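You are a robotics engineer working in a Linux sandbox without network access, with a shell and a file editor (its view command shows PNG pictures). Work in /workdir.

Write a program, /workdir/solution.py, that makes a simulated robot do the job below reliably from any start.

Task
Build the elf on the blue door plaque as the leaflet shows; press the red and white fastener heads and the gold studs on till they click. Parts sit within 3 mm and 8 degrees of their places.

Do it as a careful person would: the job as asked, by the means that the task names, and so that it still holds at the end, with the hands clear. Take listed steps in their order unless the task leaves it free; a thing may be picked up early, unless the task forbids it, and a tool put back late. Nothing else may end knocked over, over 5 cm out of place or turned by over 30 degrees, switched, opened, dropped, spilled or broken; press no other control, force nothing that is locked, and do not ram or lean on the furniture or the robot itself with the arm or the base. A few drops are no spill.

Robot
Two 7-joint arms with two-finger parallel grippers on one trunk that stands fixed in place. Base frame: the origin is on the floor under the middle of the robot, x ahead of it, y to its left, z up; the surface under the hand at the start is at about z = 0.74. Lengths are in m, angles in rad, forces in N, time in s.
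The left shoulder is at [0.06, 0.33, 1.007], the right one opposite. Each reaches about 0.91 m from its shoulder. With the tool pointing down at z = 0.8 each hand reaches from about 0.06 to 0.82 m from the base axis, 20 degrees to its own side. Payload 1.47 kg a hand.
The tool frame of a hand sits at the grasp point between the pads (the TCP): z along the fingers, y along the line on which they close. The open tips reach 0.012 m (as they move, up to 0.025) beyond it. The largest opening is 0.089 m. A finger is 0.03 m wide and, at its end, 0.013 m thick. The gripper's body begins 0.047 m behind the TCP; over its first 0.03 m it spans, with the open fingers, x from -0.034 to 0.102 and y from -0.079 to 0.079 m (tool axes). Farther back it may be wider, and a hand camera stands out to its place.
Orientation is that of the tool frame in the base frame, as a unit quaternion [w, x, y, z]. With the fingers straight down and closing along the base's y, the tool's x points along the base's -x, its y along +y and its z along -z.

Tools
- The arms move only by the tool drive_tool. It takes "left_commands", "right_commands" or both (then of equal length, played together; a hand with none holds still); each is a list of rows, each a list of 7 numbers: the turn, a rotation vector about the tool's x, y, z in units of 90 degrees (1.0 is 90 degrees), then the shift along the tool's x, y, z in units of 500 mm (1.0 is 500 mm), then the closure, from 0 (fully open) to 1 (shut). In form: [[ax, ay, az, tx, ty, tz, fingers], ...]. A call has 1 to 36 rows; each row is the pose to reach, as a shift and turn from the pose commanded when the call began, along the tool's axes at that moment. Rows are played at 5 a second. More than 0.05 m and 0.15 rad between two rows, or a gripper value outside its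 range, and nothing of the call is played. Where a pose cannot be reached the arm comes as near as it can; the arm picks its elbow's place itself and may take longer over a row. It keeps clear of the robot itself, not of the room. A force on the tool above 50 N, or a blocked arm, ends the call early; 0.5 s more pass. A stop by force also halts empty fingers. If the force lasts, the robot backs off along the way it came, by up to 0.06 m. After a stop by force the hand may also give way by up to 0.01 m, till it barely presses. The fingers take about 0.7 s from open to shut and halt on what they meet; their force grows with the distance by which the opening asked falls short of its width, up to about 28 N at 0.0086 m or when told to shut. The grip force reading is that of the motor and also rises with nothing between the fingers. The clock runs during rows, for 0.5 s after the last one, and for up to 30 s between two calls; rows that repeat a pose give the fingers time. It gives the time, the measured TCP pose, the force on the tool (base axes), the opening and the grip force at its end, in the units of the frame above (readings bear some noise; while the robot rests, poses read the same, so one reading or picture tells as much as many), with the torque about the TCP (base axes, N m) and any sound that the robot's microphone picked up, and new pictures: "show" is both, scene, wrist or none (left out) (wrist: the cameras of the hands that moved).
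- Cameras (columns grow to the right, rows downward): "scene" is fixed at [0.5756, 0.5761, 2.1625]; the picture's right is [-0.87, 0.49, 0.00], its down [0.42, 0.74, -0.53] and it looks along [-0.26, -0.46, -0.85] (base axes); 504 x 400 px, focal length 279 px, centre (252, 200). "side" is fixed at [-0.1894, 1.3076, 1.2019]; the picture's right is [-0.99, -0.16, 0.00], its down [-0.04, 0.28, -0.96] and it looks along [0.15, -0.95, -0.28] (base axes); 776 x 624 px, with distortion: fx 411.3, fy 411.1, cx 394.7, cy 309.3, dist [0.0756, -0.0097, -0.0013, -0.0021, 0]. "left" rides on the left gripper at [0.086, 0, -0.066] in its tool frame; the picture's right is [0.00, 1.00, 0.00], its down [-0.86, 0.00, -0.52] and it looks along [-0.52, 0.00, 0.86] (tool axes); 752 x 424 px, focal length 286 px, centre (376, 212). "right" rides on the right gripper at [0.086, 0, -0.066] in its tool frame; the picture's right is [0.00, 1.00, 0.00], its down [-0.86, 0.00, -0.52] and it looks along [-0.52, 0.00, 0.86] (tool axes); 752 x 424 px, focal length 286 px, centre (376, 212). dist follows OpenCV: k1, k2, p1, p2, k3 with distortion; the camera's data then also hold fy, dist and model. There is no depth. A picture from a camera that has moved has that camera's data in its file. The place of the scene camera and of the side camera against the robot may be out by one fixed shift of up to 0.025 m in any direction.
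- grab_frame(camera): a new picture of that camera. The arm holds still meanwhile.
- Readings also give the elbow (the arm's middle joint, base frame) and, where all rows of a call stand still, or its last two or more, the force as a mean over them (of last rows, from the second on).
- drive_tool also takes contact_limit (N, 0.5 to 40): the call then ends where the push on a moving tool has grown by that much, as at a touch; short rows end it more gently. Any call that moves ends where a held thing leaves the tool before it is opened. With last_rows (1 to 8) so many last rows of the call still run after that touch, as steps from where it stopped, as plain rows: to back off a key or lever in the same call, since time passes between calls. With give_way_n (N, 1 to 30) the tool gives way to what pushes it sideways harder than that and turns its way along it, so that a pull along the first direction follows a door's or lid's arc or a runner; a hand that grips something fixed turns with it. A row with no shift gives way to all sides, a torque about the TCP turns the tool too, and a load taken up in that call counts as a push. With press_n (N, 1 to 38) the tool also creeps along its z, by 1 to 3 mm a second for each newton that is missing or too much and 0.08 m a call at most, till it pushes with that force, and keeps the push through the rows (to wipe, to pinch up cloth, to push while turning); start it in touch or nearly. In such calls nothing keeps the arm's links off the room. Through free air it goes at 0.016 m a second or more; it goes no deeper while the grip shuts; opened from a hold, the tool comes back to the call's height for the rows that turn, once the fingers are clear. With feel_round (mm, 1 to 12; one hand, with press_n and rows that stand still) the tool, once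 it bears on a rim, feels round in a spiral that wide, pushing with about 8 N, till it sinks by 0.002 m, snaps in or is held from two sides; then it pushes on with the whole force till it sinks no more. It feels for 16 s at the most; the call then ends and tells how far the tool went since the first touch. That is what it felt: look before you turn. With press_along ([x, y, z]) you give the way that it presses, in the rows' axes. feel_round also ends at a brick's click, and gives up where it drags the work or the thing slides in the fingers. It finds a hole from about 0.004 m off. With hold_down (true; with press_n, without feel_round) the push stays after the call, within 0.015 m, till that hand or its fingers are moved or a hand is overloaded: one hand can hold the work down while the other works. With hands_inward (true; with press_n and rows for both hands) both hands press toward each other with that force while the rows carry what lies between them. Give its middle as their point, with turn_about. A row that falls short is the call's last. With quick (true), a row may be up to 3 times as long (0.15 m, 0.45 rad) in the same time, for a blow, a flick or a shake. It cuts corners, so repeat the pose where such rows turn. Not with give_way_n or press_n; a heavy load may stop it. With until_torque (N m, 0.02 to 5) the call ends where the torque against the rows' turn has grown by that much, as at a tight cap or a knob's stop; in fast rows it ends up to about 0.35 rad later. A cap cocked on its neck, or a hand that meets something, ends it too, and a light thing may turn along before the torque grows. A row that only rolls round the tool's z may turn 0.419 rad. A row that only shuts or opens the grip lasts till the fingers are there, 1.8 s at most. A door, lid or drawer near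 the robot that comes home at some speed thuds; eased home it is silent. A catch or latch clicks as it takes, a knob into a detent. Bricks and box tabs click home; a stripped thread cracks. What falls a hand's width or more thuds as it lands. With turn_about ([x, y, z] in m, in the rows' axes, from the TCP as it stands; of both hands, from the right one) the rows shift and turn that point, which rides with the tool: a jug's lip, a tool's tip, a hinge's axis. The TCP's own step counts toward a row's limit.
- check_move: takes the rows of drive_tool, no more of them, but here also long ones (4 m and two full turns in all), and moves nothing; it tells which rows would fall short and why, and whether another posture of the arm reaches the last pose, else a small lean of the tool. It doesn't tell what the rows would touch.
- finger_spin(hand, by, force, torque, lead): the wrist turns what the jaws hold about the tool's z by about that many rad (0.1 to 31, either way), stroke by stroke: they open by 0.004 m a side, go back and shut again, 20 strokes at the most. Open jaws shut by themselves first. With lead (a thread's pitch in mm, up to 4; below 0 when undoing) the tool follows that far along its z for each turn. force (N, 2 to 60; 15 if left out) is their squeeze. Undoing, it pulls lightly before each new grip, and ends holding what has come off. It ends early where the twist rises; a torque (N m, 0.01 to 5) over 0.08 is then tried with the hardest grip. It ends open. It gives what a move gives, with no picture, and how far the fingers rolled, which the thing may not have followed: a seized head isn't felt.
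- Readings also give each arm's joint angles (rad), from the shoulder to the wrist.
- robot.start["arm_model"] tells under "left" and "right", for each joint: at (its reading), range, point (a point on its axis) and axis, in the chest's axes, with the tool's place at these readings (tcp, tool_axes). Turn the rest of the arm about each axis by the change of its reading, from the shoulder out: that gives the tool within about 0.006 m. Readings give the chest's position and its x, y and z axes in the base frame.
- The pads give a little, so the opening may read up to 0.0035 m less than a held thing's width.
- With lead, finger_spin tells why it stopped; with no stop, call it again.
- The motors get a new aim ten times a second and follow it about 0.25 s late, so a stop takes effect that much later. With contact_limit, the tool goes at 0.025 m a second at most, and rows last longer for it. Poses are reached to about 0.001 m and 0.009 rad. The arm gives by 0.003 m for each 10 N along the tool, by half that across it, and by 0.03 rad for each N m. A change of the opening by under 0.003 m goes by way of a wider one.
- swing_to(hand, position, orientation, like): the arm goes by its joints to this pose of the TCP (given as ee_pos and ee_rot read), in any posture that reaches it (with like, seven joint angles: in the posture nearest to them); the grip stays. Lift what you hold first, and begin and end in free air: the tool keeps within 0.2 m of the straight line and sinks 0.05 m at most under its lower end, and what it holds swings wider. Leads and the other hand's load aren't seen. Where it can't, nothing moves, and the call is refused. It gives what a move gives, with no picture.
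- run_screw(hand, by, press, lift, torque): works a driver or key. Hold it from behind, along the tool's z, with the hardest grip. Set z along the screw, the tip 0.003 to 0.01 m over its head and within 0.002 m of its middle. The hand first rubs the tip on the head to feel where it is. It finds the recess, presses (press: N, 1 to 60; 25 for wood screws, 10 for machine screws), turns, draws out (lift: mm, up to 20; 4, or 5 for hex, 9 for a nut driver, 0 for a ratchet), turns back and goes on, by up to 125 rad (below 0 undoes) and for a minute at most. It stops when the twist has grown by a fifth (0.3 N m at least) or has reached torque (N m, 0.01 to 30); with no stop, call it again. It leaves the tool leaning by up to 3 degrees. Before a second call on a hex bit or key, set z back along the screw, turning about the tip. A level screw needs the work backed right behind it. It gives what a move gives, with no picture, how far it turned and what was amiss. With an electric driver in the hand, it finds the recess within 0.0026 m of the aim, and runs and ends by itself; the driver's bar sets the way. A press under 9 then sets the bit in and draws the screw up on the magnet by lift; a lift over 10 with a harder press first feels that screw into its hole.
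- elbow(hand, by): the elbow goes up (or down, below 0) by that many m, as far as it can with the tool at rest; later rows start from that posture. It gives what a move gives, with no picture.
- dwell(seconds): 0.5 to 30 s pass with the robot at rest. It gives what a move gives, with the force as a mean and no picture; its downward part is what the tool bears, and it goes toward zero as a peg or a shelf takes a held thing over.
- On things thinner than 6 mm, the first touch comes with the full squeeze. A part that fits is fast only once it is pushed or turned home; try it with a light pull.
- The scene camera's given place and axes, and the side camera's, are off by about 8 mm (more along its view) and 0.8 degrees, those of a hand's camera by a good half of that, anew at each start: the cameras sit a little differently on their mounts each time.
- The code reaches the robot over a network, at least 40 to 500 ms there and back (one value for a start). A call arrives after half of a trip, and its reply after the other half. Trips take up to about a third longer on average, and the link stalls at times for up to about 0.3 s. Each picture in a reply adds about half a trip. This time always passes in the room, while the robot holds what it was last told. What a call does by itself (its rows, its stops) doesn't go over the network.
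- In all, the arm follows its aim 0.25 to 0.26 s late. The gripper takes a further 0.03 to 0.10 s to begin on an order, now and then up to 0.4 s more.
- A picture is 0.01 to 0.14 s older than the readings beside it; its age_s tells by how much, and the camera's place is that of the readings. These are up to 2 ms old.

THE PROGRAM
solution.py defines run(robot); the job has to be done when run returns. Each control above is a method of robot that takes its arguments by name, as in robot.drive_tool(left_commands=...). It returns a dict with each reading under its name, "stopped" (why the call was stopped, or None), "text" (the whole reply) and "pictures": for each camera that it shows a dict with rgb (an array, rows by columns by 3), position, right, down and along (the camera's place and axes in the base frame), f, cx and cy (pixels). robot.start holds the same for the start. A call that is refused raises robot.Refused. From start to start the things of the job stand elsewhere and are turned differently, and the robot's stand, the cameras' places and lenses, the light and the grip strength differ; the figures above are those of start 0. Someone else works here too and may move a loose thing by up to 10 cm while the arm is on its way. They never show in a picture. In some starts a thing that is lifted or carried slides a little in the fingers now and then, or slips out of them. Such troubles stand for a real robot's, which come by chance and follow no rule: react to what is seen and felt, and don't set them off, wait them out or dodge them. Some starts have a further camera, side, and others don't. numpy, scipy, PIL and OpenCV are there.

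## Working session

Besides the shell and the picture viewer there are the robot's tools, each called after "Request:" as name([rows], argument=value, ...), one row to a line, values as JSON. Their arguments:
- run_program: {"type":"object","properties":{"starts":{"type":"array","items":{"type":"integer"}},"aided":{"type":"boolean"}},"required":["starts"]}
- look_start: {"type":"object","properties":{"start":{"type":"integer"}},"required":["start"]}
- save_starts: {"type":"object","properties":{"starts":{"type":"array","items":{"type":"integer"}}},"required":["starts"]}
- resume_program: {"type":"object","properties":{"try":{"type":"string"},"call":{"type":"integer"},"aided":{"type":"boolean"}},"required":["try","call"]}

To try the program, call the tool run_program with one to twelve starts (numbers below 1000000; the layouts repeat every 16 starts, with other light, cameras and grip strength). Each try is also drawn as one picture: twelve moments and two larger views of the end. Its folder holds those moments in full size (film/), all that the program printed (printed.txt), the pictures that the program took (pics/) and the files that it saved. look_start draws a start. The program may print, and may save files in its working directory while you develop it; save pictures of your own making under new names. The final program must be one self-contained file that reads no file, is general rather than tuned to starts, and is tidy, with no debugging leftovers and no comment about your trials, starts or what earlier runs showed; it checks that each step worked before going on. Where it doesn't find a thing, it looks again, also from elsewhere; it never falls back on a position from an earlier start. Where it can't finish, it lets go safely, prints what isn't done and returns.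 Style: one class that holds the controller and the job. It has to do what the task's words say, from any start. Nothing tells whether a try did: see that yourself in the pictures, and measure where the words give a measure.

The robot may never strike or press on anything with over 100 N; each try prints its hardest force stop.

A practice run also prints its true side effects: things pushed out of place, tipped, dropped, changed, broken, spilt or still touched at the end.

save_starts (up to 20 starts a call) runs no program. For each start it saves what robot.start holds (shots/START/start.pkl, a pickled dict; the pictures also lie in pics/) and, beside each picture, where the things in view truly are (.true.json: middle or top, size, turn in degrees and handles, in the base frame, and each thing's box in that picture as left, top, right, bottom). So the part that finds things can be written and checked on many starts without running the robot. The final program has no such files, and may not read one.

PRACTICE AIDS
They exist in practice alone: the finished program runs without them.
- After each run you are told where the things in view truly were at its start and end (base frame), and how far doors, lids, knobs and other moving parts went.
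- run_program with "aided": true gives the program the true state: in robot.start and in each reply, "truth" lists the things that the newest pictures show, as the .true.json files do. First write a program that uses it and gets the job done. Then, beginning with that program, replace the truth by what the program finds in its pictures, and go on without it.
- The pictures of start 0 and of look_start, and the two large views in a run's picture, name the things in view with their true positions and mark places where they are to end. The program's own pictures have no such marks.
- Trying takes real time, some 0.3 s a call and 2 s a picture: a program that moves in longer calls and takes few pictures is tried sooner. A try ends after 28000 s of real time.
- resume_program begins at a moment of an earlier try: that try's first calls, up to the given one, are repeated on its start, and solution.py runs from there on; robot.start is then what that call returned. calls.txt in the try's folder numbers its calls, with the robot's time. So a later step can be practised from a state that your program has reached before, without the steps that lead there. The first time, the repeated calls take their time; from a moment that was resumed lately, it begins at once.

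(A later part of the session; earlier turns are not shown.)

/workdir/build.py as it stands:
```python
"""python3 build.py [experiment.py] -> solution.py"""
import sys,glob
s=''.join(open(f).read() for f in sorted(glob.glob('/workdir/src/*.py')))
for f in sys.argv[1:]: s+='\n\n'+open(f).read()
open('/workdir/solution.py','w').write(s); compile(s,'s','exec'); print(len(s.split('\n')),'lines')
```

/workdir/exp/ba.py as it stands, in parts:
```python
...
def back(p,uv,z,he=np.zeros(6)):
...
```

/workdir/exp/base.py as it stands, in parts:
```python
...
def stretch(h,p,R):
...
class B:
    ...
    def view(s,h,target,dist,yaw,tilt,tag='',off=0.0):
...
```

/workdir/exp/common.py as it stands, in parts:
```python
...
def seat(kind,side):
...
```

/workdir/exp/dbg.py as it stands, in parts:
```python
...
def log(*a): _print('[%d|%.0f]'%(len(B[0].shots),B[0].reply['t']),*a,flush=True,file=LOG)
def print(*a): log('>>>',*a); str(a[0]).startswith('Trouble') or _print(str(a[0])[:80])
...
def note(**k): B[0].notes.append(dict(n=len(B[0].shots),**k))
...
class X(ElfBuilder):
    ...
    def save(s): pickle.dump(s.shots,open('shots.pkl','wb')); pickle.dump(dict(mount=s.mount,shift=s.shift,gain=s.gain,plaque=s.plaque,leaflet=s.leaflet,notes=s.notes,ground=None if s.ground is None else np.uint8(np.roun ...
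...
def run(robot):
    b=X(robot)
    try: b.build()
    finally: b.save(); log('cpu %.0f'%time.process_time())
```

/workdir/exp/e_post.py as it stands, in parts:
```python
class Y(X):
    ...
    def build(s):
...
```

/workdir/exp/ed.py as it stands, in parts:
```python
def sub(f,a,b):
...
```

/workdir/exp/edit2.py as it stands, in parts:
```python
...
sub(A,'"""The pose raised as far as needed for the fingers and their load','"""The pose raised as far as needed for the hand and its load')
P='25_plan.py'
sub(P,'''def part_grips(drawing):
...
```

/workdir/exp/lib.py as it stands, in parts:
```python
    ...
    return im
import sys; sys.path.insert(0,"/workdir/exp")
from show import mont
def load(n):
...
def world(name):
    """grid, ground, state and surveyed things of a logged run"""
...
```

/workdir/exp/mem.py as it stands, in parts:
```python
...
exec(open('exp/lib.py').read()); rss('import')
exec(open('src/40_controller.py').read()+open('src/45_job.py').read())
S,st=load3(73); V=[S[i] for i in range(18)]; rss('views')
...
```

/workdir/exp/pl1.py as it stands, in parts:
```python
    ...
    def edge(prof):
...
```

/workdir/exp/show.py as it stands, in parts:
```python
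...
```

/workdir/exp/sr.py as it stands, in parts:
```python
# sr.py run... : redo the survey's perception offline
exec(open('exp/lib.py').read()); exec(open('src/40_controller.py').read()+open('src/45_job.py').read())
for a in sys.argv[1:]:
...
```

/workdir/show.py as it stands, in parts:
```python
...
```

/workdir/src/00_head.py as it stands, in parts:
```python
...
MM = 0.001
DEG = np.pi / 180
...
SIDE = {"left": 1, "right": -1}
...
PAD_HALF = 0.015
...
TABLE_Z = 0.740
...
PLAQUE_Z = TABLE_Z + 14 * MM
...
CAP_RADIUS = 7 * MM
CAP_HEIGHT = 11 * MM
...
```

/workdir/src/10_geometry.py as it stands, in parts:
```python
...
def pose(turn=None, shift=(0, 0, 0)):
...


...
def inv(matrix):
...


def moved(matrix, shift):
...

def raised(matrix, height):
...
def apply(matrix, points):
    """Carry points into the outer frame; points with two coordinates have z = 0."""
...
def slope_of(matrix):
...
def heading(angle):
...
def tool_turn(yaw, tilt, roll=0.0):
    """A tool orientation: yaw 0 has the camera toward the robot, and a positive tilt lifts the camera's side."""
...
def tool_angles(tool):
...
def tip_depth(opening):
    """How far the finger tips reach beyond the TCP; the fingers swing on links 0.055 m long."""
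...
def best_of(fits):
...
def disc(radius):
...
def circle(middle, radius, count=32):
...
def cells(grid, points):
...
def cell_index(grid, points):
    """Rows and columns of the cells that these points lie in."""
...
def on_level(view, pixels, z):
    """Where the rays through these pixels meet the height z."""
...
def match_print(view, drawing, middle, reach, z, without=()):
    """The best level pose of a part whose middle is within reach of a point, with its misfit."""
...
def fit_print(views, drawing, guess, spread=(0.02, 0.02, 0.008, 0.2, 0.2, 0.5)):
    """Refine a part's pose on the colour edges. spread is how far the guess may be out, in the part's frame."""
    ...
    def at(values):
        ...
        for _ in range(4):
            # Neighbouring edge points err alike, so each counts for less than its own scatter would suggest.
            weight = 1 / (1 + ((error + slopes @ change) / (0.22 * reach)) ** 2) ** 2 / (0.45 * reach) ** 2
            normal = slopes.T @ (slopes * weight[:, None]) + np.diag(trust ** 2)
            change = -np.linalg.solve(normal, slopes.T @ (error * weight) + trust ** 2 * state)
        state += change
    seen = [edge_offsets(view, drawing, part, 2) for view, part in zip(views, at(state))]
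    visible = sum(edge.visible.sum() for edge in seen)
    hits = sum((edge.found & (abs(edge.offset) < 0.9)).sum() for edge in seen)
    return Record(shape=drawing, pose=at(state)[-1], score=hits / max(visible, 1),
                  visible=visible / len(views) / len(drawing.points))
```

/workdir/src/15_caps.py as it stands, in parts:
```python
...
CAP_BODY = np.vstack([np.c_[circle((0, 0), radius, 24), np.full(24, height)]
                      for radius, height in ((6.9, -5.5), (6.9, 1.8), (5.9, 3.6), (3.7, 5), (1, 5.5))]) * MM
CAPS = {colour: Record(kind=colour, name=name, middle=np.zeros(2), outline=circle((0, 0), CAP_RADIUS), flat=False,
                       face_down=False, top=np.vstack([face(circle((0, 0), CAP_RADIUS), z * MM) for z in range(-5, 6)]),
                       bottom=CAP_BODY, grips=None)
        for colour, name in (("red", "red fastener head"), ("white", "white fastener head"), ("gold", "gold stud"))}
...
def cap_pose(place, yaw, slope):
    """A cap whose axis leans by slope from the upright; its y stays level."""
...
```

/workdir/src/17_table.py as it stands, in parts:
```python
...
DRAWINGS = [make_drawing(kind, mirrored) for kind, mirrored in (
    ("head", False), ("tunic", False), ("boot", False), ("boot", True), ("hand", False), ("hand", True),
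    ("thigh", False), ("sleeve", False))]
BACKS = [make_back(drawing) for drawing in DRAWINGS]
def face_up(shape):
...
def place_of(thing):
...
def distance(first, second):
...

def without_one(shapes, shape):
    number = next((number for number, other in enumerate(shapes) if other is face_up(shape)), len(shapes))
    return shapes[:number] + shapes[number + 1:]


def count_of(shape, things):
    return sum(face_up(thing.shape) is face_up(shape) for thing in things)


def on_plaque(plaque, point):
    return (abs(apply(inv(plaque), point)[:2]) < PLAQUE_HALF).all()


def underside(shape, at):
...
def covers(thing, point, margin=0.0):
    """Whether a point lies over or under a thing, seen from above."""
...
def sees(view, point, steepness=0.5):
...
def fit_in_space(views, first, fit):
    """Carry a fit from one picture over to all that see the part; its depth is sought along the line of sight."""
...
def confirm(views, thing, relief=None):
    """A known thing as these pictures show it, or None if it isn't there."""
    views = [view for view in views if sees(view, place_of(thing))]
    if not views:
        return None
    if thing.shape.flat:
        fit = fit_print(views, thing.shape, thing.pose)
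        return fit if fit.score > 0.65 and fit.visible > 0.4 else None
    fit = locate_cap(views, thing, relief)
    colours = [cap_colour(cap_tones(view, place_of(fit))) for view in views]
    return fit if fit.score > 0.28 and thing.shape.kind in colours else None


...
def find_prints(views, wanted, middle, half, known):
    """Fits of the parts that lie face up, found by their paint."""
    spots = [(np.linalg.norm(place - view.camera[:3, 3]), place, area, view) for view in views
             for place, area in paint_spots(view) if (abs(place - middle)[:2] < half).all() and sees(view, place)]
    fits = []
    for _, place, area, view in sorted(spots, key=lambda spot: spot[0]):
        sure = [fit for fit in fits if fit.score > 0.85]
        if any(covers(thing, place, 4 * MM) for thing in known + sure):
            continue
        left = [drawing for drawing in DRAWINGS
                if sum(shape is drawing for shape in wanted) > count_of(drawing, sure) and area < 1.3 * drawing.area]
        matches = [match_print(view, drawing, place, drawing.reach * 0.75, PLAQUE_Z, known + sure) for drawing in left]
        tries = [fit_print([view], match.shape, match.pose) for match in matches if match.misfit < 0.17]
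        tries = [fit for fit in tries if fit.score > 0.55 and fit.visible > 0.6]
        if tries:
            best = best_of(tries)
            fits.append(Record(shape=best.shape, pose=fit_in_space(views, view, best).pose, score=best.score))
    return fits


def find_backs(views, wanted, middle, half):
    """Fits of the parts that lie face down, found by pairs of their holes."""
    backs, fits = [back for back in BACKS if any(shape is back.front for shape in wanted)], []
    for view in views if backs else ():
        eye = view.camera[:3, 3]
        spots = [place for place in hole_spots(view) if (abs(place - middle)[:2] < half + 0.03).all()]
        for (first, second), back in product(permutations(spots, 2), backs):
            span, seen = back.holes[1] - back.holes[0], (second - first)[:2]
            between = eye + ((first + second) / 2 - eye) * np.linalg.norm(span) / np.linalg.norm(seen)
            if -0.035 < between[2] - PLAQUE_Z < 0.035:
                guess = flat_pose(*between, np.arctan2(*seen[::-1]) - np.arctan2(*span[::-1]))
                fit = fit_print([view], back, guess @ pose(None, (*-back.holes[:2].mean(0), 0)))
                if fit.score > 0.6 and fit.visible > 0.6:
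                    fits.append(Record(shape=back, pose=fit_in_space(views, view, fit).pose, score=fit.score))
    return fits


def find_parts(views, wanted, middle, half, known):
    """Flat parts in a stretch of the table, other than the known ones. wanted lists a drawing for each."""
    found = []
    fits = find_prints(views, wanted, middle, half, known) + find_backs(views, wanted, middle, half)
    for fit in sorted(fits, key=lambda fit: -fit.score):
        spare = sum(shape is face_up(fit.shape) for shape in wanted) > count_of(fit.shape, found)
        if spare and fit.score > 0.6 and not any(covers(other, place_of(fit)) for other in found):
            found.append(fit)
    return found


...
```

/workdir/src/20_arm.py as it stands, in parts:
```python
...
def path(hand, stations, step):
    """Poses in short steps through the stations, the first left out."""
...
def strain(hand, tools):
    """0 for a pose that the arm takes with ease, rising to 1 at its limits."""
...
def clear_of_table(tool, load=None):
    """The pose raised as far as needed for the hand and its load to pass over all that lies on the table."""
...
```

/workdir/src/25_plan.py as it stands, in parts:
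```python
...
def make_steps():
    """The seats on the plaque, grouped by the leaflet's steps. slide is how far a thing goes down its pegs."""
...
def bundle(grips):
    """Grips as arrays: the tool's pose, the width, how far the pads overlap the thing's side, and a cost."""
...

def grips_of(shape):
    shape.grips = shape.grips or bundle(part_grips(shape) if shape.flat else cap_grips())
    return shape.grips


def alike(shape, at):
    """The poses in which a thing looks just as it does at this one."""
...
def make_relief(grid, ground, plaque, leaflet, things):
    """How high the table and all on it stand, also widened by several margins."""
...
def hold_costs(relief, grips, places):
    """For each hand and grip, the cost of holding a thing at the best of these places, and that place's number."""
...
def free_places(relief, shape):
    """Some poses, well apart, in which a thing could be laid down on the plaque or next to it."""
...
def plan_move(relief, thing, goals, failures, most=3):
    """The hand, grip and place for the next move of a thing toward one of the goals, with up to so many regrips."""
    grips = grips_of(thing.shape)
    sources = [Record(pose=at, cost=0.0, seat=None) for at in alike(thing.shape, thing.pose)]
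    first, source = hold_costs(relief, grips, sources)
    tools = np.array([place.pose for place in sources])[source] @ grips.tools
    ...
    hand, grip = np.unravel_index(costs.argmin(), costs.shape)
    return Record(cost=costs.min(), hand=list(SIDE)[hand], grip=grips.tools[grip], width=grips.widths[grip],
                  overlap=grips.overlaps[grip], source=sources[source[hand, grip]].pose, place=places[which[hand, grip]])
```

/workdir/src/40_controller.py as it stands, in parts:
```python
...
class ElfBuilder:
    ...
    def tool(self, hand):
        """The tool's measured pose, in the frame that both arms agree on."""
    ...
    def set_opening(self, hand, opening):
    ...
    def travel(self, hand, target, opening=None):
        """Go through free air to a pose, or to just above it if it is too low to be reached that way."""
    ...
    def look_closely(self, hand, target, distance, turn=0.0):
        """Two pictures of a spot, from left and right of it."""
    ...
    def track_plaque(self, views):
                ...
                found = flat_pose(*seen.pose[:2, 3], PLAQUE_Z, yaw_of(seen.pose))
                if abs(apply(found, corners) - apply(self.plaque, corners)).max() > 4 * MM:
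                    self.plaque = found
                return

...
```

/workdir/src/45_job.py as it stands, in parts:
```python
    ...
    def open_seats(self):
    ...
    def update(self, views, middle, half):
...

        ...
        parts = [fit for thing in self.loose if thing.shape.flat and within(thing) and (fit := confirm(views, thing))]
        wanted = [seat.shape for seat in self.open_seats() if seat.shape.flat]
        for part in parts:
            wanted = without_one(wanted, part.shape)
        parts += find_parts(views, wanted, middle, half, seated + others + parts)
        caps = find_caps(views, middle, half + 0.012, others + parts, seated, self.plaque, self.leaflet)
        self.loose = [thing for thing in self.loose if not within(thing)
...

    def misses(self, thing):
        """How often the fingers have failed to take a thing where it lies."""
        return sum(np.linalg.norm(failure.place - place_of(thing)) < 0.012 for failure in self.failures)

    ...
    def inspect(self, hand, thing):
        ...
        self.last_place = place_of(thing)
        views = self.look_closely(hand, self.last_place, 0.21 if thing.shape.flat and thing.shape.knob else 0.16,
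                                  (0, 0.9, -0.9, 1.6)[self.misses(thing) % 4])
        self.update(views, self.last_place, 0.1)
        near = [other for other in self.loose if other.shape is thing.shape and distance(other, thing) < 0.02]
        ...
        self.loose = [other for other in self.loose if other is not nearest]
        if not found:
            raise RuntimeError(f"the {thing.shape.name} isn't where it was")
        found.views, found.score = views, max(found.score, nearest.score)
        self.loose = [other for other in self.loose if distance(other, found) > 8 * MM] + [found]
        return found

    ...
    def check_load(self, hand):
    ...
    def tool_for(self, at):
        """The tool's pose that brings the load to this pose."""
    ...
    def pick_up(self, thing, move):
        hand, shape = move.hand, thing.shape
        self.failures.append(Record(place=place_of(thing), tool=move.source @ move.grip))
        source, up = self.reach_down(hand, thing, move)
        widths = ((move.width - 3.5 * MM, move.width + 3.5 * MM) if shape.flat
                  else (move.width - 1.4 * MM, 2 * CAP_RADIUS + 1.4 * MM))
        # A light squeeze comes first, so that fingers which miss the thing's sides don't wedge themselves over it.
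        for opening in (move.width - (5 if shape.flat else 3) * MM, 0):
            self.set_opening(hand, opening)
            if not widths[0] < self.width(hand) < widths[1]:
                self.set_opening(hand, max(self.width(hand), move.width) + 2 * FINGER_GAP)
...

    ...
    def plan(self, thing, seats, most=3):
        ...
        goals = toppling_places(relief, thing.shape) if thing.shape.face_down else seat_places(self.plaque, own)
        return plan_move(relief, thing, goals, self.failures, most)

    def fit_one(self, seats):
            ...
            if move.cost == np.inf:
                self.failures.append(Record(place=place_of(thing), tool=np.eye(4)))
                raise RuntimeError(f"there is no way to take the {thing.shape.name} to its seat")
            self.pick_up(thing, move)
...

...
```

```bash
cd /workdir; cat exp/ed.py; cat > exp/p1.py <<'E'
import sys; sys.path.insert(0,'/workdir/exp')
from ed import sub
sub('src/10_geometry.py','''    hits = sum((edge.found & (abs(edge.offset) < 0.9)).sum() for edge in seen)
''','''    per_mm = views[-1].f * MM / np.linalg.norm(guess[:3, 3] - views[-1].camera[:3, 3])
    hits = sum((edge.found & (abs(edge.offset) < np.clip(0.7 * per_mm, 0.9, 1.25))).sum() for edge in seen)
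''')
sub('src/17_table.py','fit.score > 0.65 and fit.visible > 0.4','fit.score > 0.6 and fit.visible > 0.4')
sub('src/40_controller.py','''                if abs(apply(found, corners) - apply(self.plaque, corners)).max() > 4 * MM:
''','''                away = np.linalg.norm(apply(found, seen.points.mean(0)) - view.camera[:3, 3])
                if abs(apply(found, corners) - apply(self.plaque, corners)).max() > 4 * MM * max(away / 0.24, 1) ** 2:
''')
E
python3 exp/p1.py
cat > exp/fm.py <<'E'
exec(open('exp/lib.py').read())
S,st,grid,ground,loose=world(int(sys.argv[1])); rng=np.random.default_rng(0)
steps=make_steps(); P=st.plaque
seated=[Record(shape=s.shape,pose=P@s.pose) for s in chain(*steps[:3])]+[Record(shape=s.shape,pose=P@s.pose) for s in steps[3][::2]]
relief=make_relief(grid,ground,P,st.leaflet,seated)
H=cv2.erode(relief.widened[0],disc(1))
cap=CAPS['red']; G=grips_of(cap)
def ball(depths):
    tip,grips=tip_depth(2*CAP_RADIUS),[]
    for tilt,aside,depth in product(np.arange(-60,61,10)*DEG,np.array((-13,-11,-9,-6,0,6,9,11,13))*MM,np.array(depths)*MM):
        turn=tool_turn(0,tilt); grips.append((pose(turn,-turn@(aside,0,tip-depth)),2*CAP_RADIUS+2*MM,depth,0))
    return bundle(grips)
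Bs=[ball((2,4)),ball((0,)),ball((-2,))]
res=[]
while len(res)<int(sys.argv[2]):
    p=apply(P,rng.uniform(-1,1,2)*(0.15,0.17)); lying=rng.random()<.6; yaw=rng.uniform(0,6.28)
    T=cap_pose(p,yaw,np.pi/2*lying); pts=apply(T,CAP_BODY); lift=(H[cell_index(grid,pts)]-pts[:,2]).max(); T=raised(T,lift)
    if T[2,3]-(6.9 if lying else 5.5)*MM>H[cell_index(grid,p)]+MM:
        # slide off the edge it rests on
        fl=H[cell_index(grid,p)]; ok=False
        for r in np.arange(1,9)*MM:
            for w in heading(np.arange(12)*30*DEG):
                q=p+(*(r*w),0); T=cap_pose((*q[:2],fl+(7 if lying else 5.6)*MM),yaw,np.pi/2*lying); pts=apply(T,CAP_BODY)
                if (H[cell_index(grid,pts)]<=pts[:,2]).all() and H[cell_index(grid,q)]>fl-MM: ok=True; break
            if ok: break
        if not ok: continue
    src=[Record(pose=a,cost=0.,seat=None) for a in alike(cap,T)]
    c=[hold_costs(relief,G,src)[0].min()]
    src=[Record(pose=a,cost=0.,seat=None) for a in alike(cap,pose(None,T[:3,3]))]
    c+=[hold_costs(relief,B,src)[0].min() if c[0]==np.inf else 0 for B in Bs]
    res.append((T,lying,c))
C=np.array([r[2] for r in res])==np.inf; L=np.array([r[1] for r in res])
print('infeasible',C.mean(0),'lying',C[L].mean(0),'upright',C[~L].mean(0),'all balls',C.all(1).mean())
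r,c=cell_index(grid,P[:3,3]); im=cv2.applyColorMap(np.uint8(np.clip((H[r-170:r+170,c-200:c+200]-TABLE_Z)*6500,0,255)),cv2.COLORMAP_BONE); im=cv2.resize(im,None,fx=2.5,fy=2.5,interpolation=0)
for (T,ly,cc),k in zip(res,C):
    u=np.int32((cells(grid,T[:3,3])-(c-200,r-170))*2.5)
    if not k[0]: cv2.circle(im,tuple(u),2,(0,160,0),-1); continue
    col=(255,255,0) if not k[1] else (0,255,255) if not k[2] else (0,128,255) if not k[3] else (0,0,255)
    cv2.circle(im,tuple(u),17,col,1)
    if ly: cv2.line(im,tuple(u),tuple(np.int32(u+17*T[:2,2])),col,1)
cv2.imwrite('v/a.png',im)
E
time T=550 ./py exp/fm.py 65 500
```

```text
def sub(f,a,b):
    s=open('/workdir/src/'+f).read(); assert s.count(a)==1,(f,s.count(a),a); open('/workdir/src/'+f,'w').write(s.replace(a,b))
infeasible [0.23 0.07 0.06 0.04] lying [0.28 0.06 0.05 0.03] upright [0.16 0.09 0.08 0.05] all balls 0.036Traceback (most recent call last):
  File "/workdir/exp/p1.py", line 3, in <module>
    sub('src/10_geometry.py','''    hits = sum((edge.found & (abs(edge.offset) < 0.9)).sum() for edge in seen)
    ~~~^^^^^^^^^^^^^^^^^^^^^^^^^^^^^^^^^^^^^^^^^^^^^^^^^^^^^^^^^^^^^^^^^^^^^^^^^^^^^^^^^^^^^^^^^^^^^^^^^^^^^^^
    ''','''    per_mm = views[-1].f * MM / np.linalg.norm(guess[:3, 3] - views[-1].camera[:3, 3])
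    ^^^^^^^^^^^^^^^^^^^^^^^^^^^^^^^^^^^^^^^^^^^^^^^^^^^^^^^^^^^^^^^^^^^^^^^^^^^^^^^^^^^^^^^^^^^^^
        hits = sum((edge.found & (abs(edge.offset) < np.clip(0.7 * per_mm, 0.9, 1.25))).sum() for edge in seen)
        ^^^^^^^^^^^^^^^^^^^^^^^^^^^^^^^^^^^^^^^^^^^^^^^^^^^^^^^^^^^^^^^^^^^^^^^^^^^^^^^^^^^^^^^^^^^^^^^^^^^^^^^
    ''')
    ^^^^
  File "/workdir/exp/ed.py", line 2, in sub
    s=open('/workdir/src/'+f).read(); assert s.count(a)==1,(f,s.count(a),a); open('/workdir/src/'+f,'w').write(s.replace(a,b))
      ~~~~^^^^^^^^^^^^^^^^^^^
FileNotFoundError: [Errno 2] No such file or directory: '/workdir/src/src/10_geometry.py'

real	1m5.856s
user	1m5.598s
sys	0m0.203s
```

```bash
cd /workdir; sed -i "s#sub('src/#sub('#" exp/p1.py; python3 exp/p1.py
```

```text
(no output)
```

View /workdir/v/a.png

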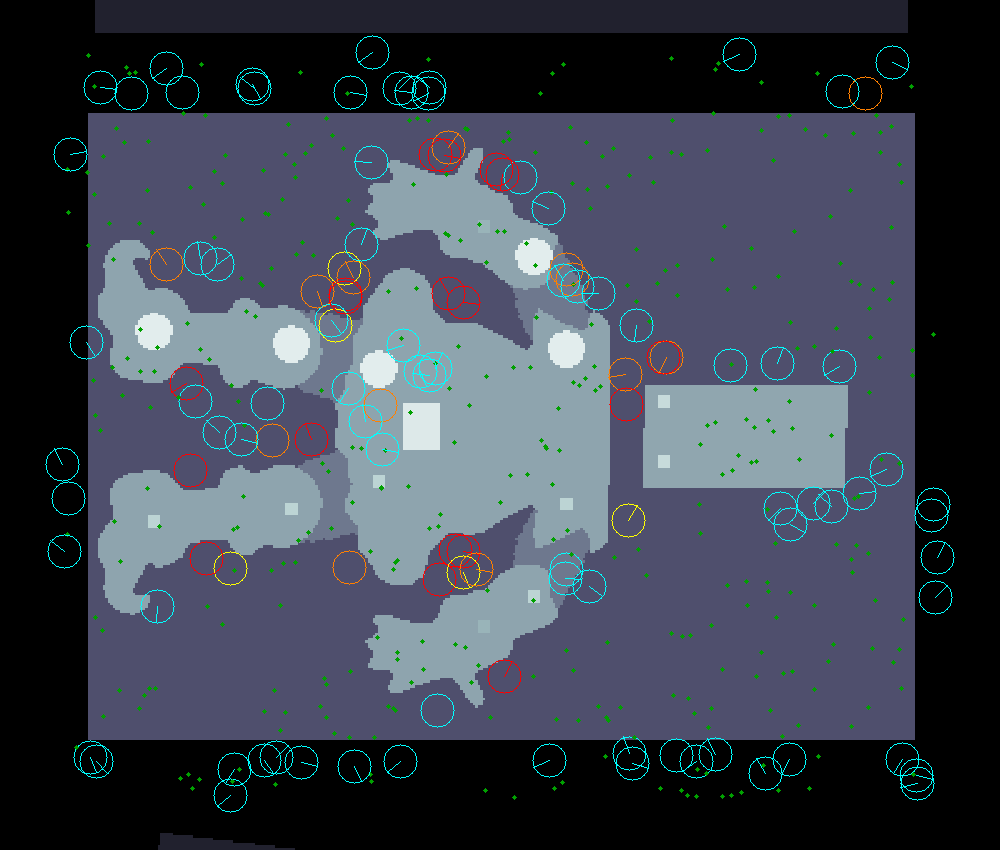

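```bash
cd /workdir; cat > exp/p2.py <<'E'
import sys; sys.path.insert(0,'/workdir/exp')
from ed import sub
sub('25_plan.py','''def grips_of(shape):
''','''def ball_grips():
    """Tool poses round a point where the pads hold a cap at that point whichever way it lies."""
    tip, grips = tip_depth(2 * CAP_RADIUS), []
    for tilt, roll, aside, depth in product(np.arange(-30, 61, 10) * DEG, np.array((0, -15, 15)) * DEG,
                                            np.array((-13, -11, -8, 0, 8, 11, 13)) * MM, np.array((0.5, 2, 4)) * MM):
        turn = tool_turn(0, tilt, roll)
        grips.append((pose(turn, -turn @ (aside, 0, tip - depth)), 2 * CAP_RADIUS + MM, depth + 2.5 * MM,
                      min(depth, PAD_HALF - abs(aside)) / -MM + 4 + 4 * abs(roll)))
    return grips


BALL = Record(flat=False, grips=bundle(ball_grips()))


def grips_of(shape):
''')
sub('25_plan.py','''    return Record(cost=costs.min(), hand=list(SIDE)[hand], grip=grips.tools[grip], width=grips.widths[grip],
                  overlap=grips.overlaps[grip], source=sources[source[hand, grip]].pose, place=places[which[hand, grip]])
''','''    width = grips.widths[grip]
    bounds = (width - 3.5 * MM, width + 3.5 * MM) if thing.shape.flat else (width - 1.4 * MM, 2 * CAP_RADIUS + 1.4 * MM)
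    return Record(cost=costs.min(), hand=list(SIDE)[hand], grip=grips.tools[grip], overlap=grips.overlaps[grip],
                  width=width, bounds=bounds, source=sources[source[hand, grip]].pose, place=places[which[hand, grip]])


def plan_rescue(relief, cap, failures):
    """A move that lifts a cap out of a tight spot with no heed of its axis and lays it down in the open."""
    goals = [Record(pose=raised(place.pose, CAP_RADIUS), cost=place.cost, seat=None)
             for place in free_places(relief, cap.shape)]
    move = plan_move(relief, Record(shape=BALL, pose=pose(None, place_of(cap))), goals, failures, 0)
    turn = inv(move.source) @ cap.pose
    move.grip, move.source, move.place.pose = inv(turn) @ move.grip, cap.pose, move.place.pose @ turn
    move.bounds = (CAP_HEIGHT - 1.4 * MM, 2 * CAP_RADIUS + 3.5 * MM)
    return move
''')
sub('45_job.py','''        widths = ((move.width - 3.5 * MM, move.width + 3.5 * MM) if shape.flat
                  else (move.width - 1.4 * MM, 2 * CAP_RADIUS + 1.4 * MM))
''','')
sub('45_job.py','if not widths[0] < self.width(hand) < widths[1]:','if not move.bounds[0] < self.width(hand) < move.bounds[1]:')
sub('45_job.py','''        return plan_move(relief, thing, goals, self.failures, most)
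''','''        move = plan_move(relief, thing, goals, self.failures, most)
        if most and not thing.shape.flat and (move.cost == np.inf or self.misses(thing) % 3 == 2):
            rescue = plan_rescue(relief, thing, self.failures)
            return rescue if rescue.cost < np.inf else move
        return move
''')
sub('45_job.py','''        views = self.look_closely(hand, self.last_place, 0.21 if thing.shape.flat and thing.shape.knob else 0.16,
                                  (0, 0.9, -0.9, 1.6)[self.misses(thing) % 4])
''','''        turn, farther = ((0, 0), (0.9, 0.02), (-0.9, 0.04), (1.6, 0.06))[self.misses(thing) % 4]
        away = ((0.21 if thing.shape.knob else 0.16) + farther) if thing.shape.flat else 0.16
        views = self.look_closely(hand, self.last_place, away, turn)
''')
sub('45_job.py','''        if not found:
            raise RuntimeError(f"the {thing.shape.name} isn't where it was")
''','''        if not found:
            self.note_miss(thing)
            raise RuntimeError(f"the {thing.shape.name} isn't where it was")
''')
sub('45_job.py','''                self.failures.append(Record(place=place_of(thing), tool=np.eye(4)))
''','''                self.note_miss(thing)
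''')
sub('45_job.py','''        self.failures.append(Record(place=place_of(thing), tool=move.source @ move.grip))
''','''        self.note_miss(thing, move.source @ move.grip)
''')
sub('45_job.py','''    def misses(self, thing):
        """How often the fingers have failed to take a thing where it lies."""
''','''    def note_miss(self, thing, tool=np.eye(4)):
        self.failures.append(Record(place=place_of(thing), tool=tool))

    def misses(self, thing):
        """How often the hands have failed to take a thing where it lies."""
''')
sub('17_table.py','''def find_backs(views''','''def find_strays(views, missing, middle, half, known):
    """Fits of parts that have gone missing; they may lie on others, so their print is sought all over the stretch."""
    fits = []
    for drawing, view in product(DRAWINGS, views):
        if any(shape is drawing for shape in missing):
            twins = [thing for thing in known if thing.shape is drawing]
            matches = [match_print(view, drawing, middle, half, PLAQUE_Z + z * MM, twins) for z in (0, 12, 24)]
            fit = best_of(fit_print([view], drawing, match.pose, (0.02, 0.02, 0.01, 0.3, 0.3, 0.5)) for match in matches)
            if fit.score > 0.55 and fit.visible > 0.6 and all(distance(fit, twin) > 5 * MM for twin in twins):
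                fits.append(Record(shape=drawing, pose=fit_in_space(views, view, fit).pose, score=fit.score))
    return fits


def find_backs(views''')
sub('17_table.py','''    found = []
    fits = find_prints(views, wanted, middle, half, known) + find_backs(views, wanted, middle, half)
    for fit in sorted(fits, key=lambda fit: -fit.score):
        spare = sum(shape is face_up(fit.shape) for shape in wanted) > count_of(fit.shape, found)
        if spare and fit.score > 0.6 and not any(covers(other, place_of(fit)) for other in found):
            found.append(fit)
    return found
''','''    return surest(find_prints(views, wanted, middle, half, known) + find_backs(views, wanted, middle, half), wanted)
''')
sub('17_table.py','''def find_parts(views''','''def surest(fits, wanted):
    """The best of these fits that lie apart, no more of each shape than are wanted."""
    found = []
    for fit in sorted(fits, key=lambda fit: -fit.score):
        spare = sum(shape is face_up(fit.shape) for shape in wanted) > count_of(fit.shape, found)
        if spare and fit.score > 0.6 and not any(covers(other, place_of(fit)) for other in found):
            found.append(fit)
    return found


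def find_parts(views''')
sub('17_table.py','''def without_one(shapes, shape):
    number = next((number for number, other in enumerate(shapes) if other is face_up(shape)), len(shapes))
    return shapes[:number] + shapes[number + 1:]


def count_of(shape, things):
    return sum(face_up(thing.shape) is face_up(shape) for thing in things)
''','''def count_of(shape, things):
    return sum(face_up(thing.shape) is face_up(shape) for thing in things)


def lacking(seats, things):
    """Those of the seats for which there is none among these things."""
    return [seat for number, seat in enumerate(seats) if count_of(seat.shape, seats[:number]) >= count_of(seat.shape, things)]
''')
sub('17_table.py','''        left = [drawing for drawing in DRAWINGS
                if sum(shape is drawing for shape in wanted) > count_of(drawing, sure) and area < 1.3 * drawing.area]
''','''        left = [drawing for drawing in DRAWINGS
                if count_of(drawing, wanted) > count_of(drawing, sure) and area < 1.3 * drawing.area]
''')
sub('17_table.py','''        if any(shape is drawing for shape in missing):''','''        if count_of(drawing, missing):''')
sub('17_table.py','''[back for back in BACKS if any(shape is back.front for shape in wanted)], []''','''[back for back in BACKS if count_of(back, wanted)], []''')
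sub('17_table.py','''        spare = sum(shape is face_up(fit.shape) for shape in wanted) > count_of(fit.shape, found)
''','''        spare = count_of(fit.shape, wanted) > count_of(fit.shape, found)
''')
sub('17_table.py','''other than the known ones. wanted lists a drawing for each."""''','''other than the known ones; wanted lists the seats that need one."""''')
sub('45_job.py','''        wanted = [seat.shape for seat in self.open_seats() if seat.shape.flat]
        for part in parts:
            wanted = without_one(wanted, part.shape)
        parts += find_parts(views, wanted, middle, half, seated + others + parts)
''','''        seats = [seat for seat in self.open_seats() if seat.shape.flat]
        parts += find_parts(views, lacking(seats, parts), middle, half, seated + others + parts)
        missing = lacking(seats, others + parts)
        parts += surest(find_strays(views[-2:], missing, middle, np.min(half), seated + others + parts), missing)
''')
E
python3 exp/p2.py; grep -n "without_one" src/*.py exp/dbg.py exp/e_drop.py exp/sr.py; cat exp/sr.py; python3 build.py
```

```text
# sr.py run... : redo the survey's perception offline
exec(open('exp/lib.py').read()); exec(open('src/40_controller.py').read()+open('src/45_job.py').read())
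for a in sys.argv[1:]:
    S,st,grid,g,loose=world(int(a) if a.isdigit() else a); n=[n for n in st.notes if n['what']=='survey'][0]['n']; V=[S[i] for i in range(n-18,n)]
    b=ElfBuilder(Record(start={})); b.plaque,b.leaflet,b.grid,b.ground=st.plaque,st.leaflet,grid,g
    b.update(V,b.plaque[:3,3]+(.03,0,0),TABLE_HALF); print(a,' '.join('%s%.2f'%(t.shape.name[:3],t.score) for t in b.loose)); print(a,' '.join('%s%.2f'%(t.shape.name[:3],t.score) for t in loose))
2169 lines
```

```bash
cd /workdir; cat > exp/f4.py <<'E'
exec(open('exp/lib.py').read())
for run in (65,74):
    S,st,grid,g,loose=world(run); miss=[Record(shape=d) for d in DRAWINGS]; t0=time.time(); n=0
    for i in list(range(1,19))+list(range(20,len(S),8)):
        v=S[i]; mid=on_level(v,v.centre,PLAQUE_Z); fits=find_strays([v],miss,mid,.13,[]); n+=1
        o=[]
        for f in fits:
            ok=any(t.shape is f.shape and distance(t,f)<.012 for t in loose); o.append(('' if ok else 'FALSE ')+'%s%.2f'%(f.shape.name[:3],f.score)+('' if ok else str(np.int32(place_of(f)*1e3))))
        exp=[t.shape.name[:3] for t in loose if t.shape.flat and (abs(place_of(t)-mid)[:2]<.12).all() and sees(v,place_of(t)) and not any(f.shape is t.shape for f in fits)]
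        if o or exp: print(run,i,' '.join(o),'MISSED' if exp else '',*exp)
    print((time.time()-t0)/n)
E
T=550 ./py exp/f4.py
```

```text
65 5 hea0.99 FALSE boo0.59[616 265 759] boo0.98 
65 6 hea0.98 
65 7 han0.95 thi1.00 
65 8 FALSE boo0.60[610 265 757] boo0.97 thi1.00 sle1.00 
65 14 tun0.88 
65 15 boo0.97 han0.61 
65 16 han0.91 sle1.00 
65 17 sle0.99 
65 18 thi1.00 
65 28 thi1.00 
65 36 sle0.98 
65 44 han0.96 thi1.00 sle1.00 
65 60 thi1.00 
65 68 sle0.97 
65 76 han0.99 thi1.00 sle1.00 
65 92 tun0.67 sle0.97 
65 100 han0.95 
65 116 sle0.98 
65 124 han0.94 
7.914500951766968
74 5 FALSE boo0.76[676 348 767] boo0.98 sle0.99 
74 6 hea0.99 sle1.00 
74 7 thi1.00 
74 8 FALSE boo0.60[675 347 754] boo0.97 han0.95 
74 14 tun0.95 
74 15 boo0.99 FALSE boo0.57[ 748 -312  752] 
74 16 han0.98 sle1.00 
74 17 han0.99 
74 18 boo0.91 
74 28 thi1.00 
74 36 thi1.00 
74 44 boo0.96 
74 60 thi1.00 
74 68 thi1.00 
74 76 boo0.98 
74 92 sle1.00 
74 100 boo0.93 
74 116 sle1.00 
74 124 boo0.92 
7.720359988510609
```

```bash
cd /workdir; python3 - <<'E'
import sys; sys.path.insert(0,'/workdir/exp')
from ed import sub
sub('17_table.py','if thing.shape is drawing]\n            matches','if thing.shape.kind == drawing.kind]\n            matches')
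sub('17_table.py','all(distance(fit, twin) > 5 * MM for twin in twins)','all(distance(fit, twin) > 8 * MM for twin in twins)')
E
cat > exp/e_drop.py <<'E'
class Y(X):
    def put_on(s,P):
        sh=s.load.shape; h=s.load.hand; r=s.rng; pf,pc,most=MODE
        if s.tried.count(sh.kind)<most*count_kind(s,sh) and r.random()<(pf if sh.flat and (sh.kind!='head' or not pc) else .7 if sh.flat else pc):
            s.tried.append(sh.kind); a,b=s.tool(h),s.tool_for(s.plaque@P.aim)
            T=moved(b,(a-b)[:3,3]*(0 if r.random()<.4 else r.random()**2))
            if not sh.flat and r.random()<.6:
                T=moved(b,apply(s.plaque,r.uniform(-1,1,2)*(.11,.12)-(0,.03))-(s.plaque@P.aim)[:3,3])
                if strain(h,clear_of_table(T,s.load))>.9: T=b
            if sh.flat and not sh.knob and r.random()<.35:
                y,t,_=tool_angles(a); Q=[pose(tool_turn(y+d,-50*DEG if t>10*DEG else 80*DEG),T[:3,3]) for d in np.arange(0,6.2,.3)]
                Q=np.array([clear_of_table(q,s.load) for q in Q]); k=strain(h,Q)
                if k.min()<.8: T=Q[k.argmin()]
            s.travel(h,T); at=s.tool(h)@s.load.pose
            log('DROP',sh.name,at[:3,3]*1e3,'%.0f'%(slope_of(at)/DEG)); note(what='drop',name=sh.name,pose=at,plaque=s.plaque,seated=[x.name for x in chain(*s.steps) if x.done]); s.set_opening(h,s.width(h)+.02); s.set_opening(h,0)
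            s.check_load(h)
        super().put_on(P)
    def search(s,seats):
        s.vain+=1
        if s.vain>2:
            log('GIVE UP',[x.name for x in seats]); s.vain=0
            if seats[0].shape.flat: raise SystemExit
            for x in seats: x.done=True
            raise RuntimeError('skipped')
        super().search(seats)
    def let_go(s):
        if s.tag=='hover': s.vain=0
        super().let_go()
    def persist(s,task,tries,*a):
        if a and not a[0][0].shape.flat and not MODE[1]: return True
        return super().persist(task,tries+(30*(not a[0][0].shape.flat)+6 if a else 0),*a)
def count_kind(s,sh): return sum(x.shape.kind==sh.kind for x in chain(*s.steps))
def run(robot):
    b=Y(robot); b.tried=[]; b.vain=0; b.rng=np.random.default_rng(int(abs(robot.start['left_ee_pos'][0])*1e4))
    try: b.build()
    except SystemExit: _print('gave up')
    finally: b.save(); log('cpu %.0f'%time.process_time())
E
echo "MODE=(0,.8,2)" > exp/m_cap.py; echo "MODE=(.65,0,2)" > exp/m_flat.py; python3 build.py exp/dbg.py exp/e_drop.py exp/m_cap.py; df -h /workdir | tail -1
```

```text
2281 lines
/dev/vda        252G  2.5G   79G   3% /
```

Request:
run_program(starts=[97,106,108,110], aided=true)

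```text
start 97: the program ran to its end; ended at 3036 s after 1375 calls; force stops 0; side effects: none; picture: runs/021_start97/film.png
truly, at the start (base frame, m): door plaque middle [0.602, 0.075, 0.756], turned -90.0 degrees; elf hand middle [0.61, -0.401, 0.743], turned -98.0 degrees; elf boot middle [0.72, -0.32, 0.757], turned 80.0 degrees; elf hand middle [0.561, 0.454, 0.758], turned -143.0 degrees; elf boot middle [0.612, 0.277, 0.749], turned -66.0 degrees; elf sleeve middle [0.474, -0.239, 0.749], turned -131.0 degrees; elf sleeve middle [0.456, 0.359, 0.749], turned 55.0 degrees; elf thigh middle [0.456, 0.259, 0.748], turned 47.0 degrees; elf thigh middle [0.476, 0.562, 0.743], turned 112.0 degrees; elf tunic middle [0.643, -0.146, 0.761], turned 174.0 degrees; elf head middle [0.724, 0.434, 0.762], turned 127.0 degrees; fastener head middle [0.534, -0.34, 0.751], turned -139.0 degrees; fastener head middle [0.75, -0.073, 0.745], turned 177.0 degrees; fastener head middle [0.811, -0.222, 0.745], turned 136.0 degrees; fastener head middle [0.548, -0.22, 0.751], turned -133.0 degrees; fastener head middle [0.409, -0.137, 0.745], turned 61.0 degrees
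truly, at the end (base frame, m): door plaque middle [0.6, 0.077, 0.756], turned -90.0 degrees; elf hand middle [0.584, -0.006, 0.762], turned -90.0 degrees; elf boot middle [0.482, 0.032, 0.762], turned -91.0 degrees; elf hand middle [0.585, 0.16, 0.762], turned -90.0 degrees; elf boot middle [0.482, 0.122, 0.762], turned -90.0 degrees; elf sleeve middle [0.619, 0.027, 0.757], turned -110.0 degrees; elf sleeve middle [0.62, 0.126, 0.757], turned 109.0 degrees; elf thigh middle [0.534, 0.104, 0.757], turned 163.0 degrees; elf thigh middle [0.533, 0.049, 0.757], turned -164.0 degrees; elf tunic middle [0.589, 0.077, 0.767], turned -90.0 degrees; elf head middle [0.692, 0.085, 0.774], turned -90.0 degrees; fastener head middle [0.627, 0.107, 0.771], turned 3.0 degrees; fastener head middle [0.626, 0.045, 0.771], turned -23.0 degrees; fastener head middle [0.551, 0.099, 0.771], turned -65.0 degrees; fastener head middle [0.55, 0.054, 0.771], turned -147.0 degrees; fastener head middle [0.613, 0.009, 0.771], turned 99.0 degrees
solution.py:2071: UserWarning: Gimbal lock detected. Setting third angle to zero since it is not possible to uniquely determine all angles.
  move = self.plan(thing, seats)
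The elf is built.

start 106: the program ran to its end; ended at 6379 s after 2300 calls; force stops 0; side effects: none; picture: runs/021_start106/film.png
truly, at the start (base frame, m): door plaque middle [0.674, 0.122, 0.756], turned -88.0 degrees; elf hand middle [0.531, -0.227, 0.749], turned -69.0 degrees; elf boot middle [0.749, -0.299, 0.749], turned 69.0 degrees; elf hand middle [0.527, 0.386, 0.758], turned -106.0 degrees; elf boot middle [0.679, 0.359, 0.756], turned -102.0 degrees; elf sleeve middle [0.541, -0.387, 0.743], turned -169.0 degrees; elf sleeve middle [0.852, 0.426, 0.743], turned 116.0 degrees; elf thigh middle [0.619, 0.582, 0.746], turned -10.0 degrees; elf thigh middle [0.488, 0.569, 0.748], turned 76.0 degrees; elf tunic middle [0.766, -0.135, 0.763], turned -180.0 degrees; elf head middle [0.76, 0.551, 0.758], turned -173.0 degrees; fastener head middle [0.499, -0.046, 0.751], turned 127.0 degrees; fastener head middle [0.652, -0.197, 0.751], turned -100.0 degrees; fastener head middle [0.577, -0.081, 0.751], turned -45.0 degrees; fastener head middle [0.602, -0.191, 0.751], turned 30.0 degrees; fastener head middle [0.638, -0.287, 0.751], turned -2.0 degrees
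truly, at the end (base frame, m): door plaque middle [0.676, 0.128, 0.756], turned -90.0 degrees; elf hand middle [0.662, 0.045, 0.762], turned -90.0 degrees; elf boot middle [0.56, 0.082, 0.762], turned -90.0 degrees; elf hand middle [0.661, 0.211, 0.762], turned -89.0 degrees; elf boot middle [0.559, 0.173, 0.762], turned -90.0 degrees; elf sleeve middle [0.697, 0.079, 0.757], turned -109.0 degrees; elf sleeve middle [0.696, 0.178, 0.757], turned 110.0 degrees; elf thigh middle [0.61, 0.155, 0.757], turned -16.0 degrees; elf thigh middle [0.61, 0.1, 0.757], turned 17.0 degrees; elf tunic middle [0.666, 0.128, 0.767], turned -90.0 degrees; elf head middle [0.76, 0.551, 0.758], turned -172.0 degrees; fastener head middle [0.499, -0.046, 0.751], turned 127.0 degrees; fastener head middle [0.652, -0.197, 0.751], turned -100.0 degrees; fastener head middle [0.577, -0.081, 0.751], turned -45.0 degrees; fastener head middle [0.602, -0.191, 0.751], turned 30.0 degrees; fastener head middle [0.638, -0.287, 0.751], turned -2.0 degrees
Not done: red fastener head at the right shoulder, red fastener head at the left

start 108: the program ran to its end; ended at 2675 s after 1253 calls; force stops 0; side effects: ep gold on the floor; picture: runs/021_start108/film.png
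truly, at the start (base frame, m): door plaque middle [0.689, 0.131, 0.756], turned -88.0 degrees; elf hand middle [0.562, -0.254, 0.749], turned 36.0 degrees; elf boot middle [0.813, -0.29, 0.754], turned -72.0 degrees; elf hand middle [0.56, 0.614, 0.747], turned 6.0 degrees; elf boot middle [0.651, 0.383, 0.758], turned -4.0 degrees; elf sleeve middle [0.588, -0.105, 0.749], turned -127.0 degrees; elf sleeve middle [0.761, 0.373, 0.749], turned 46.0 degrees; elf thigh middle [0.545, 0.37, 0.755], turned -22.0 degrees; elf thigh middle [0.532, 0.493, 0.748], turned 127.0 degrees; elf tunic middle [0.815, -0.146, 0.762], turned -10.0 degrees; elf head middle [0.811, 0.579, 0.758], turned -94.0 degrees; fastener head middle [0.652, -0.176, 0.751], turned 104.0 degrees; fastener head middle [0.525, -0.268, 0.745], turned 147.0 degrees; fastener head middle [0.632, -0.338, 0.745], turned 85.0 degrees; fastener head middle [0.606, -0.187, 0.751], turned 39.0 degrees; fastener head middle [0.511, -0.194, 0.745], turned -39.0 degrees
truly, at the end (base frame, m): door plaque middle [0.689, 0.134, 0.756], turned -88.0 degrees; elf hand middle [0.676, 0.051, 0.762], turned -88.0 degrees; elf boot middle [0.573, 0.085, 0.762], turned -88.0 degrees; elf hand middle [0.671, 0.216, 0.762], turned -89.0 degrees; elf boot middle [0.57, 0.175, 0.762], turned -88.0 degrees; elf sleeve middle [0.71, 0.086, 0.757], turned -108.0 degrees; elf sleeve middle [0.707, 0.184, 0.757], turned -69.0 degrees; elf thigh middle [0.621, 0.159, 0.757], turned 166.0 degrees; elf thigh middle [0.623, 0.105, 0.757], turned 18.0 degrees; elf tunic middle [0.677, 0.134, 0.767], turned -88.0 degrees; elf head middle [0.78, 0.145, 0.774], turned -87.0 degrees; fastener head middle [0.64, 0.11, 0.771],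 turned 141.0 degrees; fastener head middle [0.595, 0.088, 0.771], turned 40.0 degrees; fastener head middle [0.716, 0.104, 0.771], turned 23.0 degrees; fastener head middle [0.606, 0.099, 0.771], turned -79.0 degrees; fastener head middle [0.7, 0.202, 0.771], turned 3.0 degrees
solution.py:2071: UserWarning: Gimbal lock detected. Setting third angle to zero since it is not possible to uniquely determine all angles.
  move = self.plan(thing, seats)
The elf is built.

start 110: the program ran to its end; ended at 7435 s after 2932 calls; force stops 1, the hardest at 50 N; side effects: ep gold on the floor; picture: runs/021_start110/film.png
truly, at the start (base frame, m): door plaque middle [0.559, -0.032, 0.756], turned -88.0 degrees; elf hand middle [0.429, -0.253, 0.749], turned -91.0 degrees; elf boot middle [0.69, -0.481, 0.747], turned -7.0 degrees; elf hand middle [0.523, 0.352, 0.758], turned -145.0 degrees; elf boot middle [0.588, 0.205, 0.758], turned -5.0 degrees; elf sleeve middle [0.443, -0.508, 0.743], turned 96.0 degrees; elf sleeve middle [0.771, 0.26, 0.743], turned 160.0 degrees; elf thigh middle [0.414, 0.159, 0.748], turned -43.0 degrees; elf thigh middle [0.41, 0.333, 0.749], turned -55.0 degrees; elf tunic middle [0.553, -0.322, 0.761], turned -9.0 degrees; elf head middle [0.661, 0.418, 0.76], turned 13.0 degrees; fastener head middle [0.429, -0.413, 0.751], turned 48.0 degrees; fastener head middle [0.377, -0.516, 0.745], turned -24.0 degrees; fastener head middle [0.431, -0.337, 0.751], turned 39.0 degrees; fastener head middle [0.426, -0.372, 0.751], turned 162.0 degrees; fastener head middle [0.497, -0.262, 0.751], turned 19.0 degrees
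truly, at the end (base frame, m): door plaque middle [0.668, -0.023, 0.756], turned -103.0 degrees; elf hand middle [0.636, -0.101, 0.762], turned -101.0 degrees; elf boot middle [0.543, -0.041, 0.762], turned -103.0 degrees; elf hand middle [0.671, 0.061, 0.762], turned -102.0 degrees; elf boot middle [0.564, 0.047, 0.762], turned -103.0 degrees; elf sleeve middle [0.698, 0.021, 0.757], turned -83.0 degrees; elf sleeve middle [0.677, -0.076, 0.757], turned 58.0 degrees; elf thigh middle [0.609, 0.019, 0.757], turned 151.0 degrees; elf thigh middle [0.597, -0.035, 0.757], turned -177.0 degrees; elf tunic middle [0.657, -0.02, 0.767], turned -103.0 degrees; elf head middle [0.759, -0.035, 0.774], turned -102.0 degrees; fastener head middle [0.687, -0.059, 0.771], turned 100.0 degrees; fastener head middle [0.696, 0.04, 0.771], turned -49.0 degrees; fastener head middle [0.666, -0.092, 0.771], turned 55.0 degrees; paper rosette middle [0.515, 0.67, 0.749], turned -90.0 degrees; parts board middle [0.552, -0.325, 0.747], turned -90.0 degrees
The elf is built.
```

```bash
cd /workdir; cp -r src src_021; for s in 106 110; do echo "=== $s"; grep -E "Trouble|DROP|GIVE|sit as|Not done|MOVED" runs/021_start$s/log.txt | sed 's/>>> Trouble: //; s/fastener head/fh/g' | cut -c1-110 | head -40; done
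```

```text
=== 106
[53|452] the fingers have no proper hold of the boot.
[72|685] DROP white fh [593.8  86.1 793.6] 0
[72|689] the white fh slipped out of the fingers.
[86|898] DROP white fh [556.3 101.6 794.7] 0
[86|901] the white fh slipped out of the fingers.
[94|997] the fingers have no proper hold of the white fh.
[106|1154] the fingers have no proper hold of the gold stud.
[111|1208] DROP gold stud [535.  152.9 793.4] 0
[111|1211] the gold stud slipped out of the fingers.
[119|1328] DROP gold stud [614.7  72.3 795.4] 0
[119|1331] the gold stud slipped out of the fingers.
[124|1376] the fingers have no proper hold of the gold stud.
[129|1436] the fingers have no proper hold of the gold stud.
[137|1553] the fingers have no proper hold of the gold stud.
[157|1838] the gold stud doesn't come to lie as it should.
[177|2138] the gold stud doesn't come to lie as it should.
[197|2436] the gold stud doesn't come to lie as it should.
[217|2742] the gold stud doesn't come to lie as it should.
[237|3042] the gold stud doesn't come to lie as it should.
[257|3316] the gold stud has moved.
[268|3485] DROP gold stud [534.5 154.4 794.3] 0
[268|3488] the gold stud slipped out of the fingers.
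[276|3608] DROP gold stud [536.1 148.2 793.3] 0
[276|3611] the gold stud slipped out of the fingers.
[285|3704] DROP white fh [592.8  85.5 793. ] 0
[285|3707] the white fh slipped out of the fingers.
[296|3864] DROP white fh [591.7  81.7 794.4] 0
[296|3867] the white fh slipped out of the fingers.
[307|3984] the white fh at the right knee doesn't go on.
[309|4013] the white fh isn't where it was.
[314|4069] DROP white fh [592.   87.2 795. ] 0
[314|4072] the white fh slipped out of the fingers.
[328|4321] DROP white fh [591.2  87.1 794.4] 0
[328|4324] the white fh slipped out of the fingers.
[339|4501] DROP white fh [593.   86.3 795.4] 0
[339|4504] the white fh slipped out of the fingers.
[344|4546] the fingers have no proper hold of the white fh.
[349|4586] the white fh slipped out of the fingers.
[354|4625] the fingers have no proper hold of the white fh.
[359|4655] the white fh has moved.
=== 110
[25|207] the thigh slipped out of the fingers.
[58|498] the fingers don't get down beside the hand.
[63|545] the hand (mirrored) slipped out of the fingers.
[83|736] DROP white fh [ 611.8 -118.1  794.7] 0
[83|739] the white fh slipped out of the fingers.
[88|786] DROP white fh [569.3  35.1 794.4] 0
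[88|789] the white fh slipped out of the fingers.
[96|912] the fingers have no proper hold of the white fh.
[101|970] DROP white fh [584.3  39.5 794.1] 0
[101|973] the white fh slipped out of the fingers.
[106|1039] the fingers don't get down beside the white fh.
[110|1072] the white fh isn't where it was.
[121|1251] DROP white fh [569.9  35.9 794.8] 0
[121|1254] the white fh slipped out of the fingers.
[126|1339] the white fh slipped out of the fingers.
[134|1454] the fingers don't get down beside the white fh.
[139|1506] the fingers don't get down beside the white fh.
[150|1660] DROP white fh [568.7  35.5 794.5] 0
[150|1663] the white fh slipped out of the fingers.
[155|1722] DROP white fh [568.4  35.4 793.2] 0
[155|1725] the white fh slipped out of the fingers.
[160|1777] the fingers have no proper hold of the white fh.
[165|1826] the fingers have no proper hold of the white fh.
[185|2054] the white fh doesn't come to lie as it should.
[205|2265] the white fh doesn't come to lie as it should.
[225|2473] the white fh doesn't come to lie as it should.
[245|2678] the white fh doesn't come to lie as it should.
[262|2863] DROP white fh [570.2  35.3 795.2] 0
[262|2866] the white fh slipped out of the fingers.
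[282|3196] the white fh doesn't come to lie as it should.
[302|3552] the white fh doesn't come to lie as it should.
[322|3895] the white fh doesn't come to lie as it should.
[342|4254] the white fh doesn't come to lie as it should.
[353|4408] DROP white fh [635.1  -2.1 794.9] 0
[353|4411] the white fh slipped out of the fingers.
[364|4574] the fingers have no proper hold of the white fh.
[388|4939] DROP red fh [542.8  64.7 795.1] 0
[388|4942] the red fh slipped out of the fingers.
[397|5049] the white fh has moved.
[402|5090] DROP gold stud [ 559.2 -223.2  793.1] 0
```

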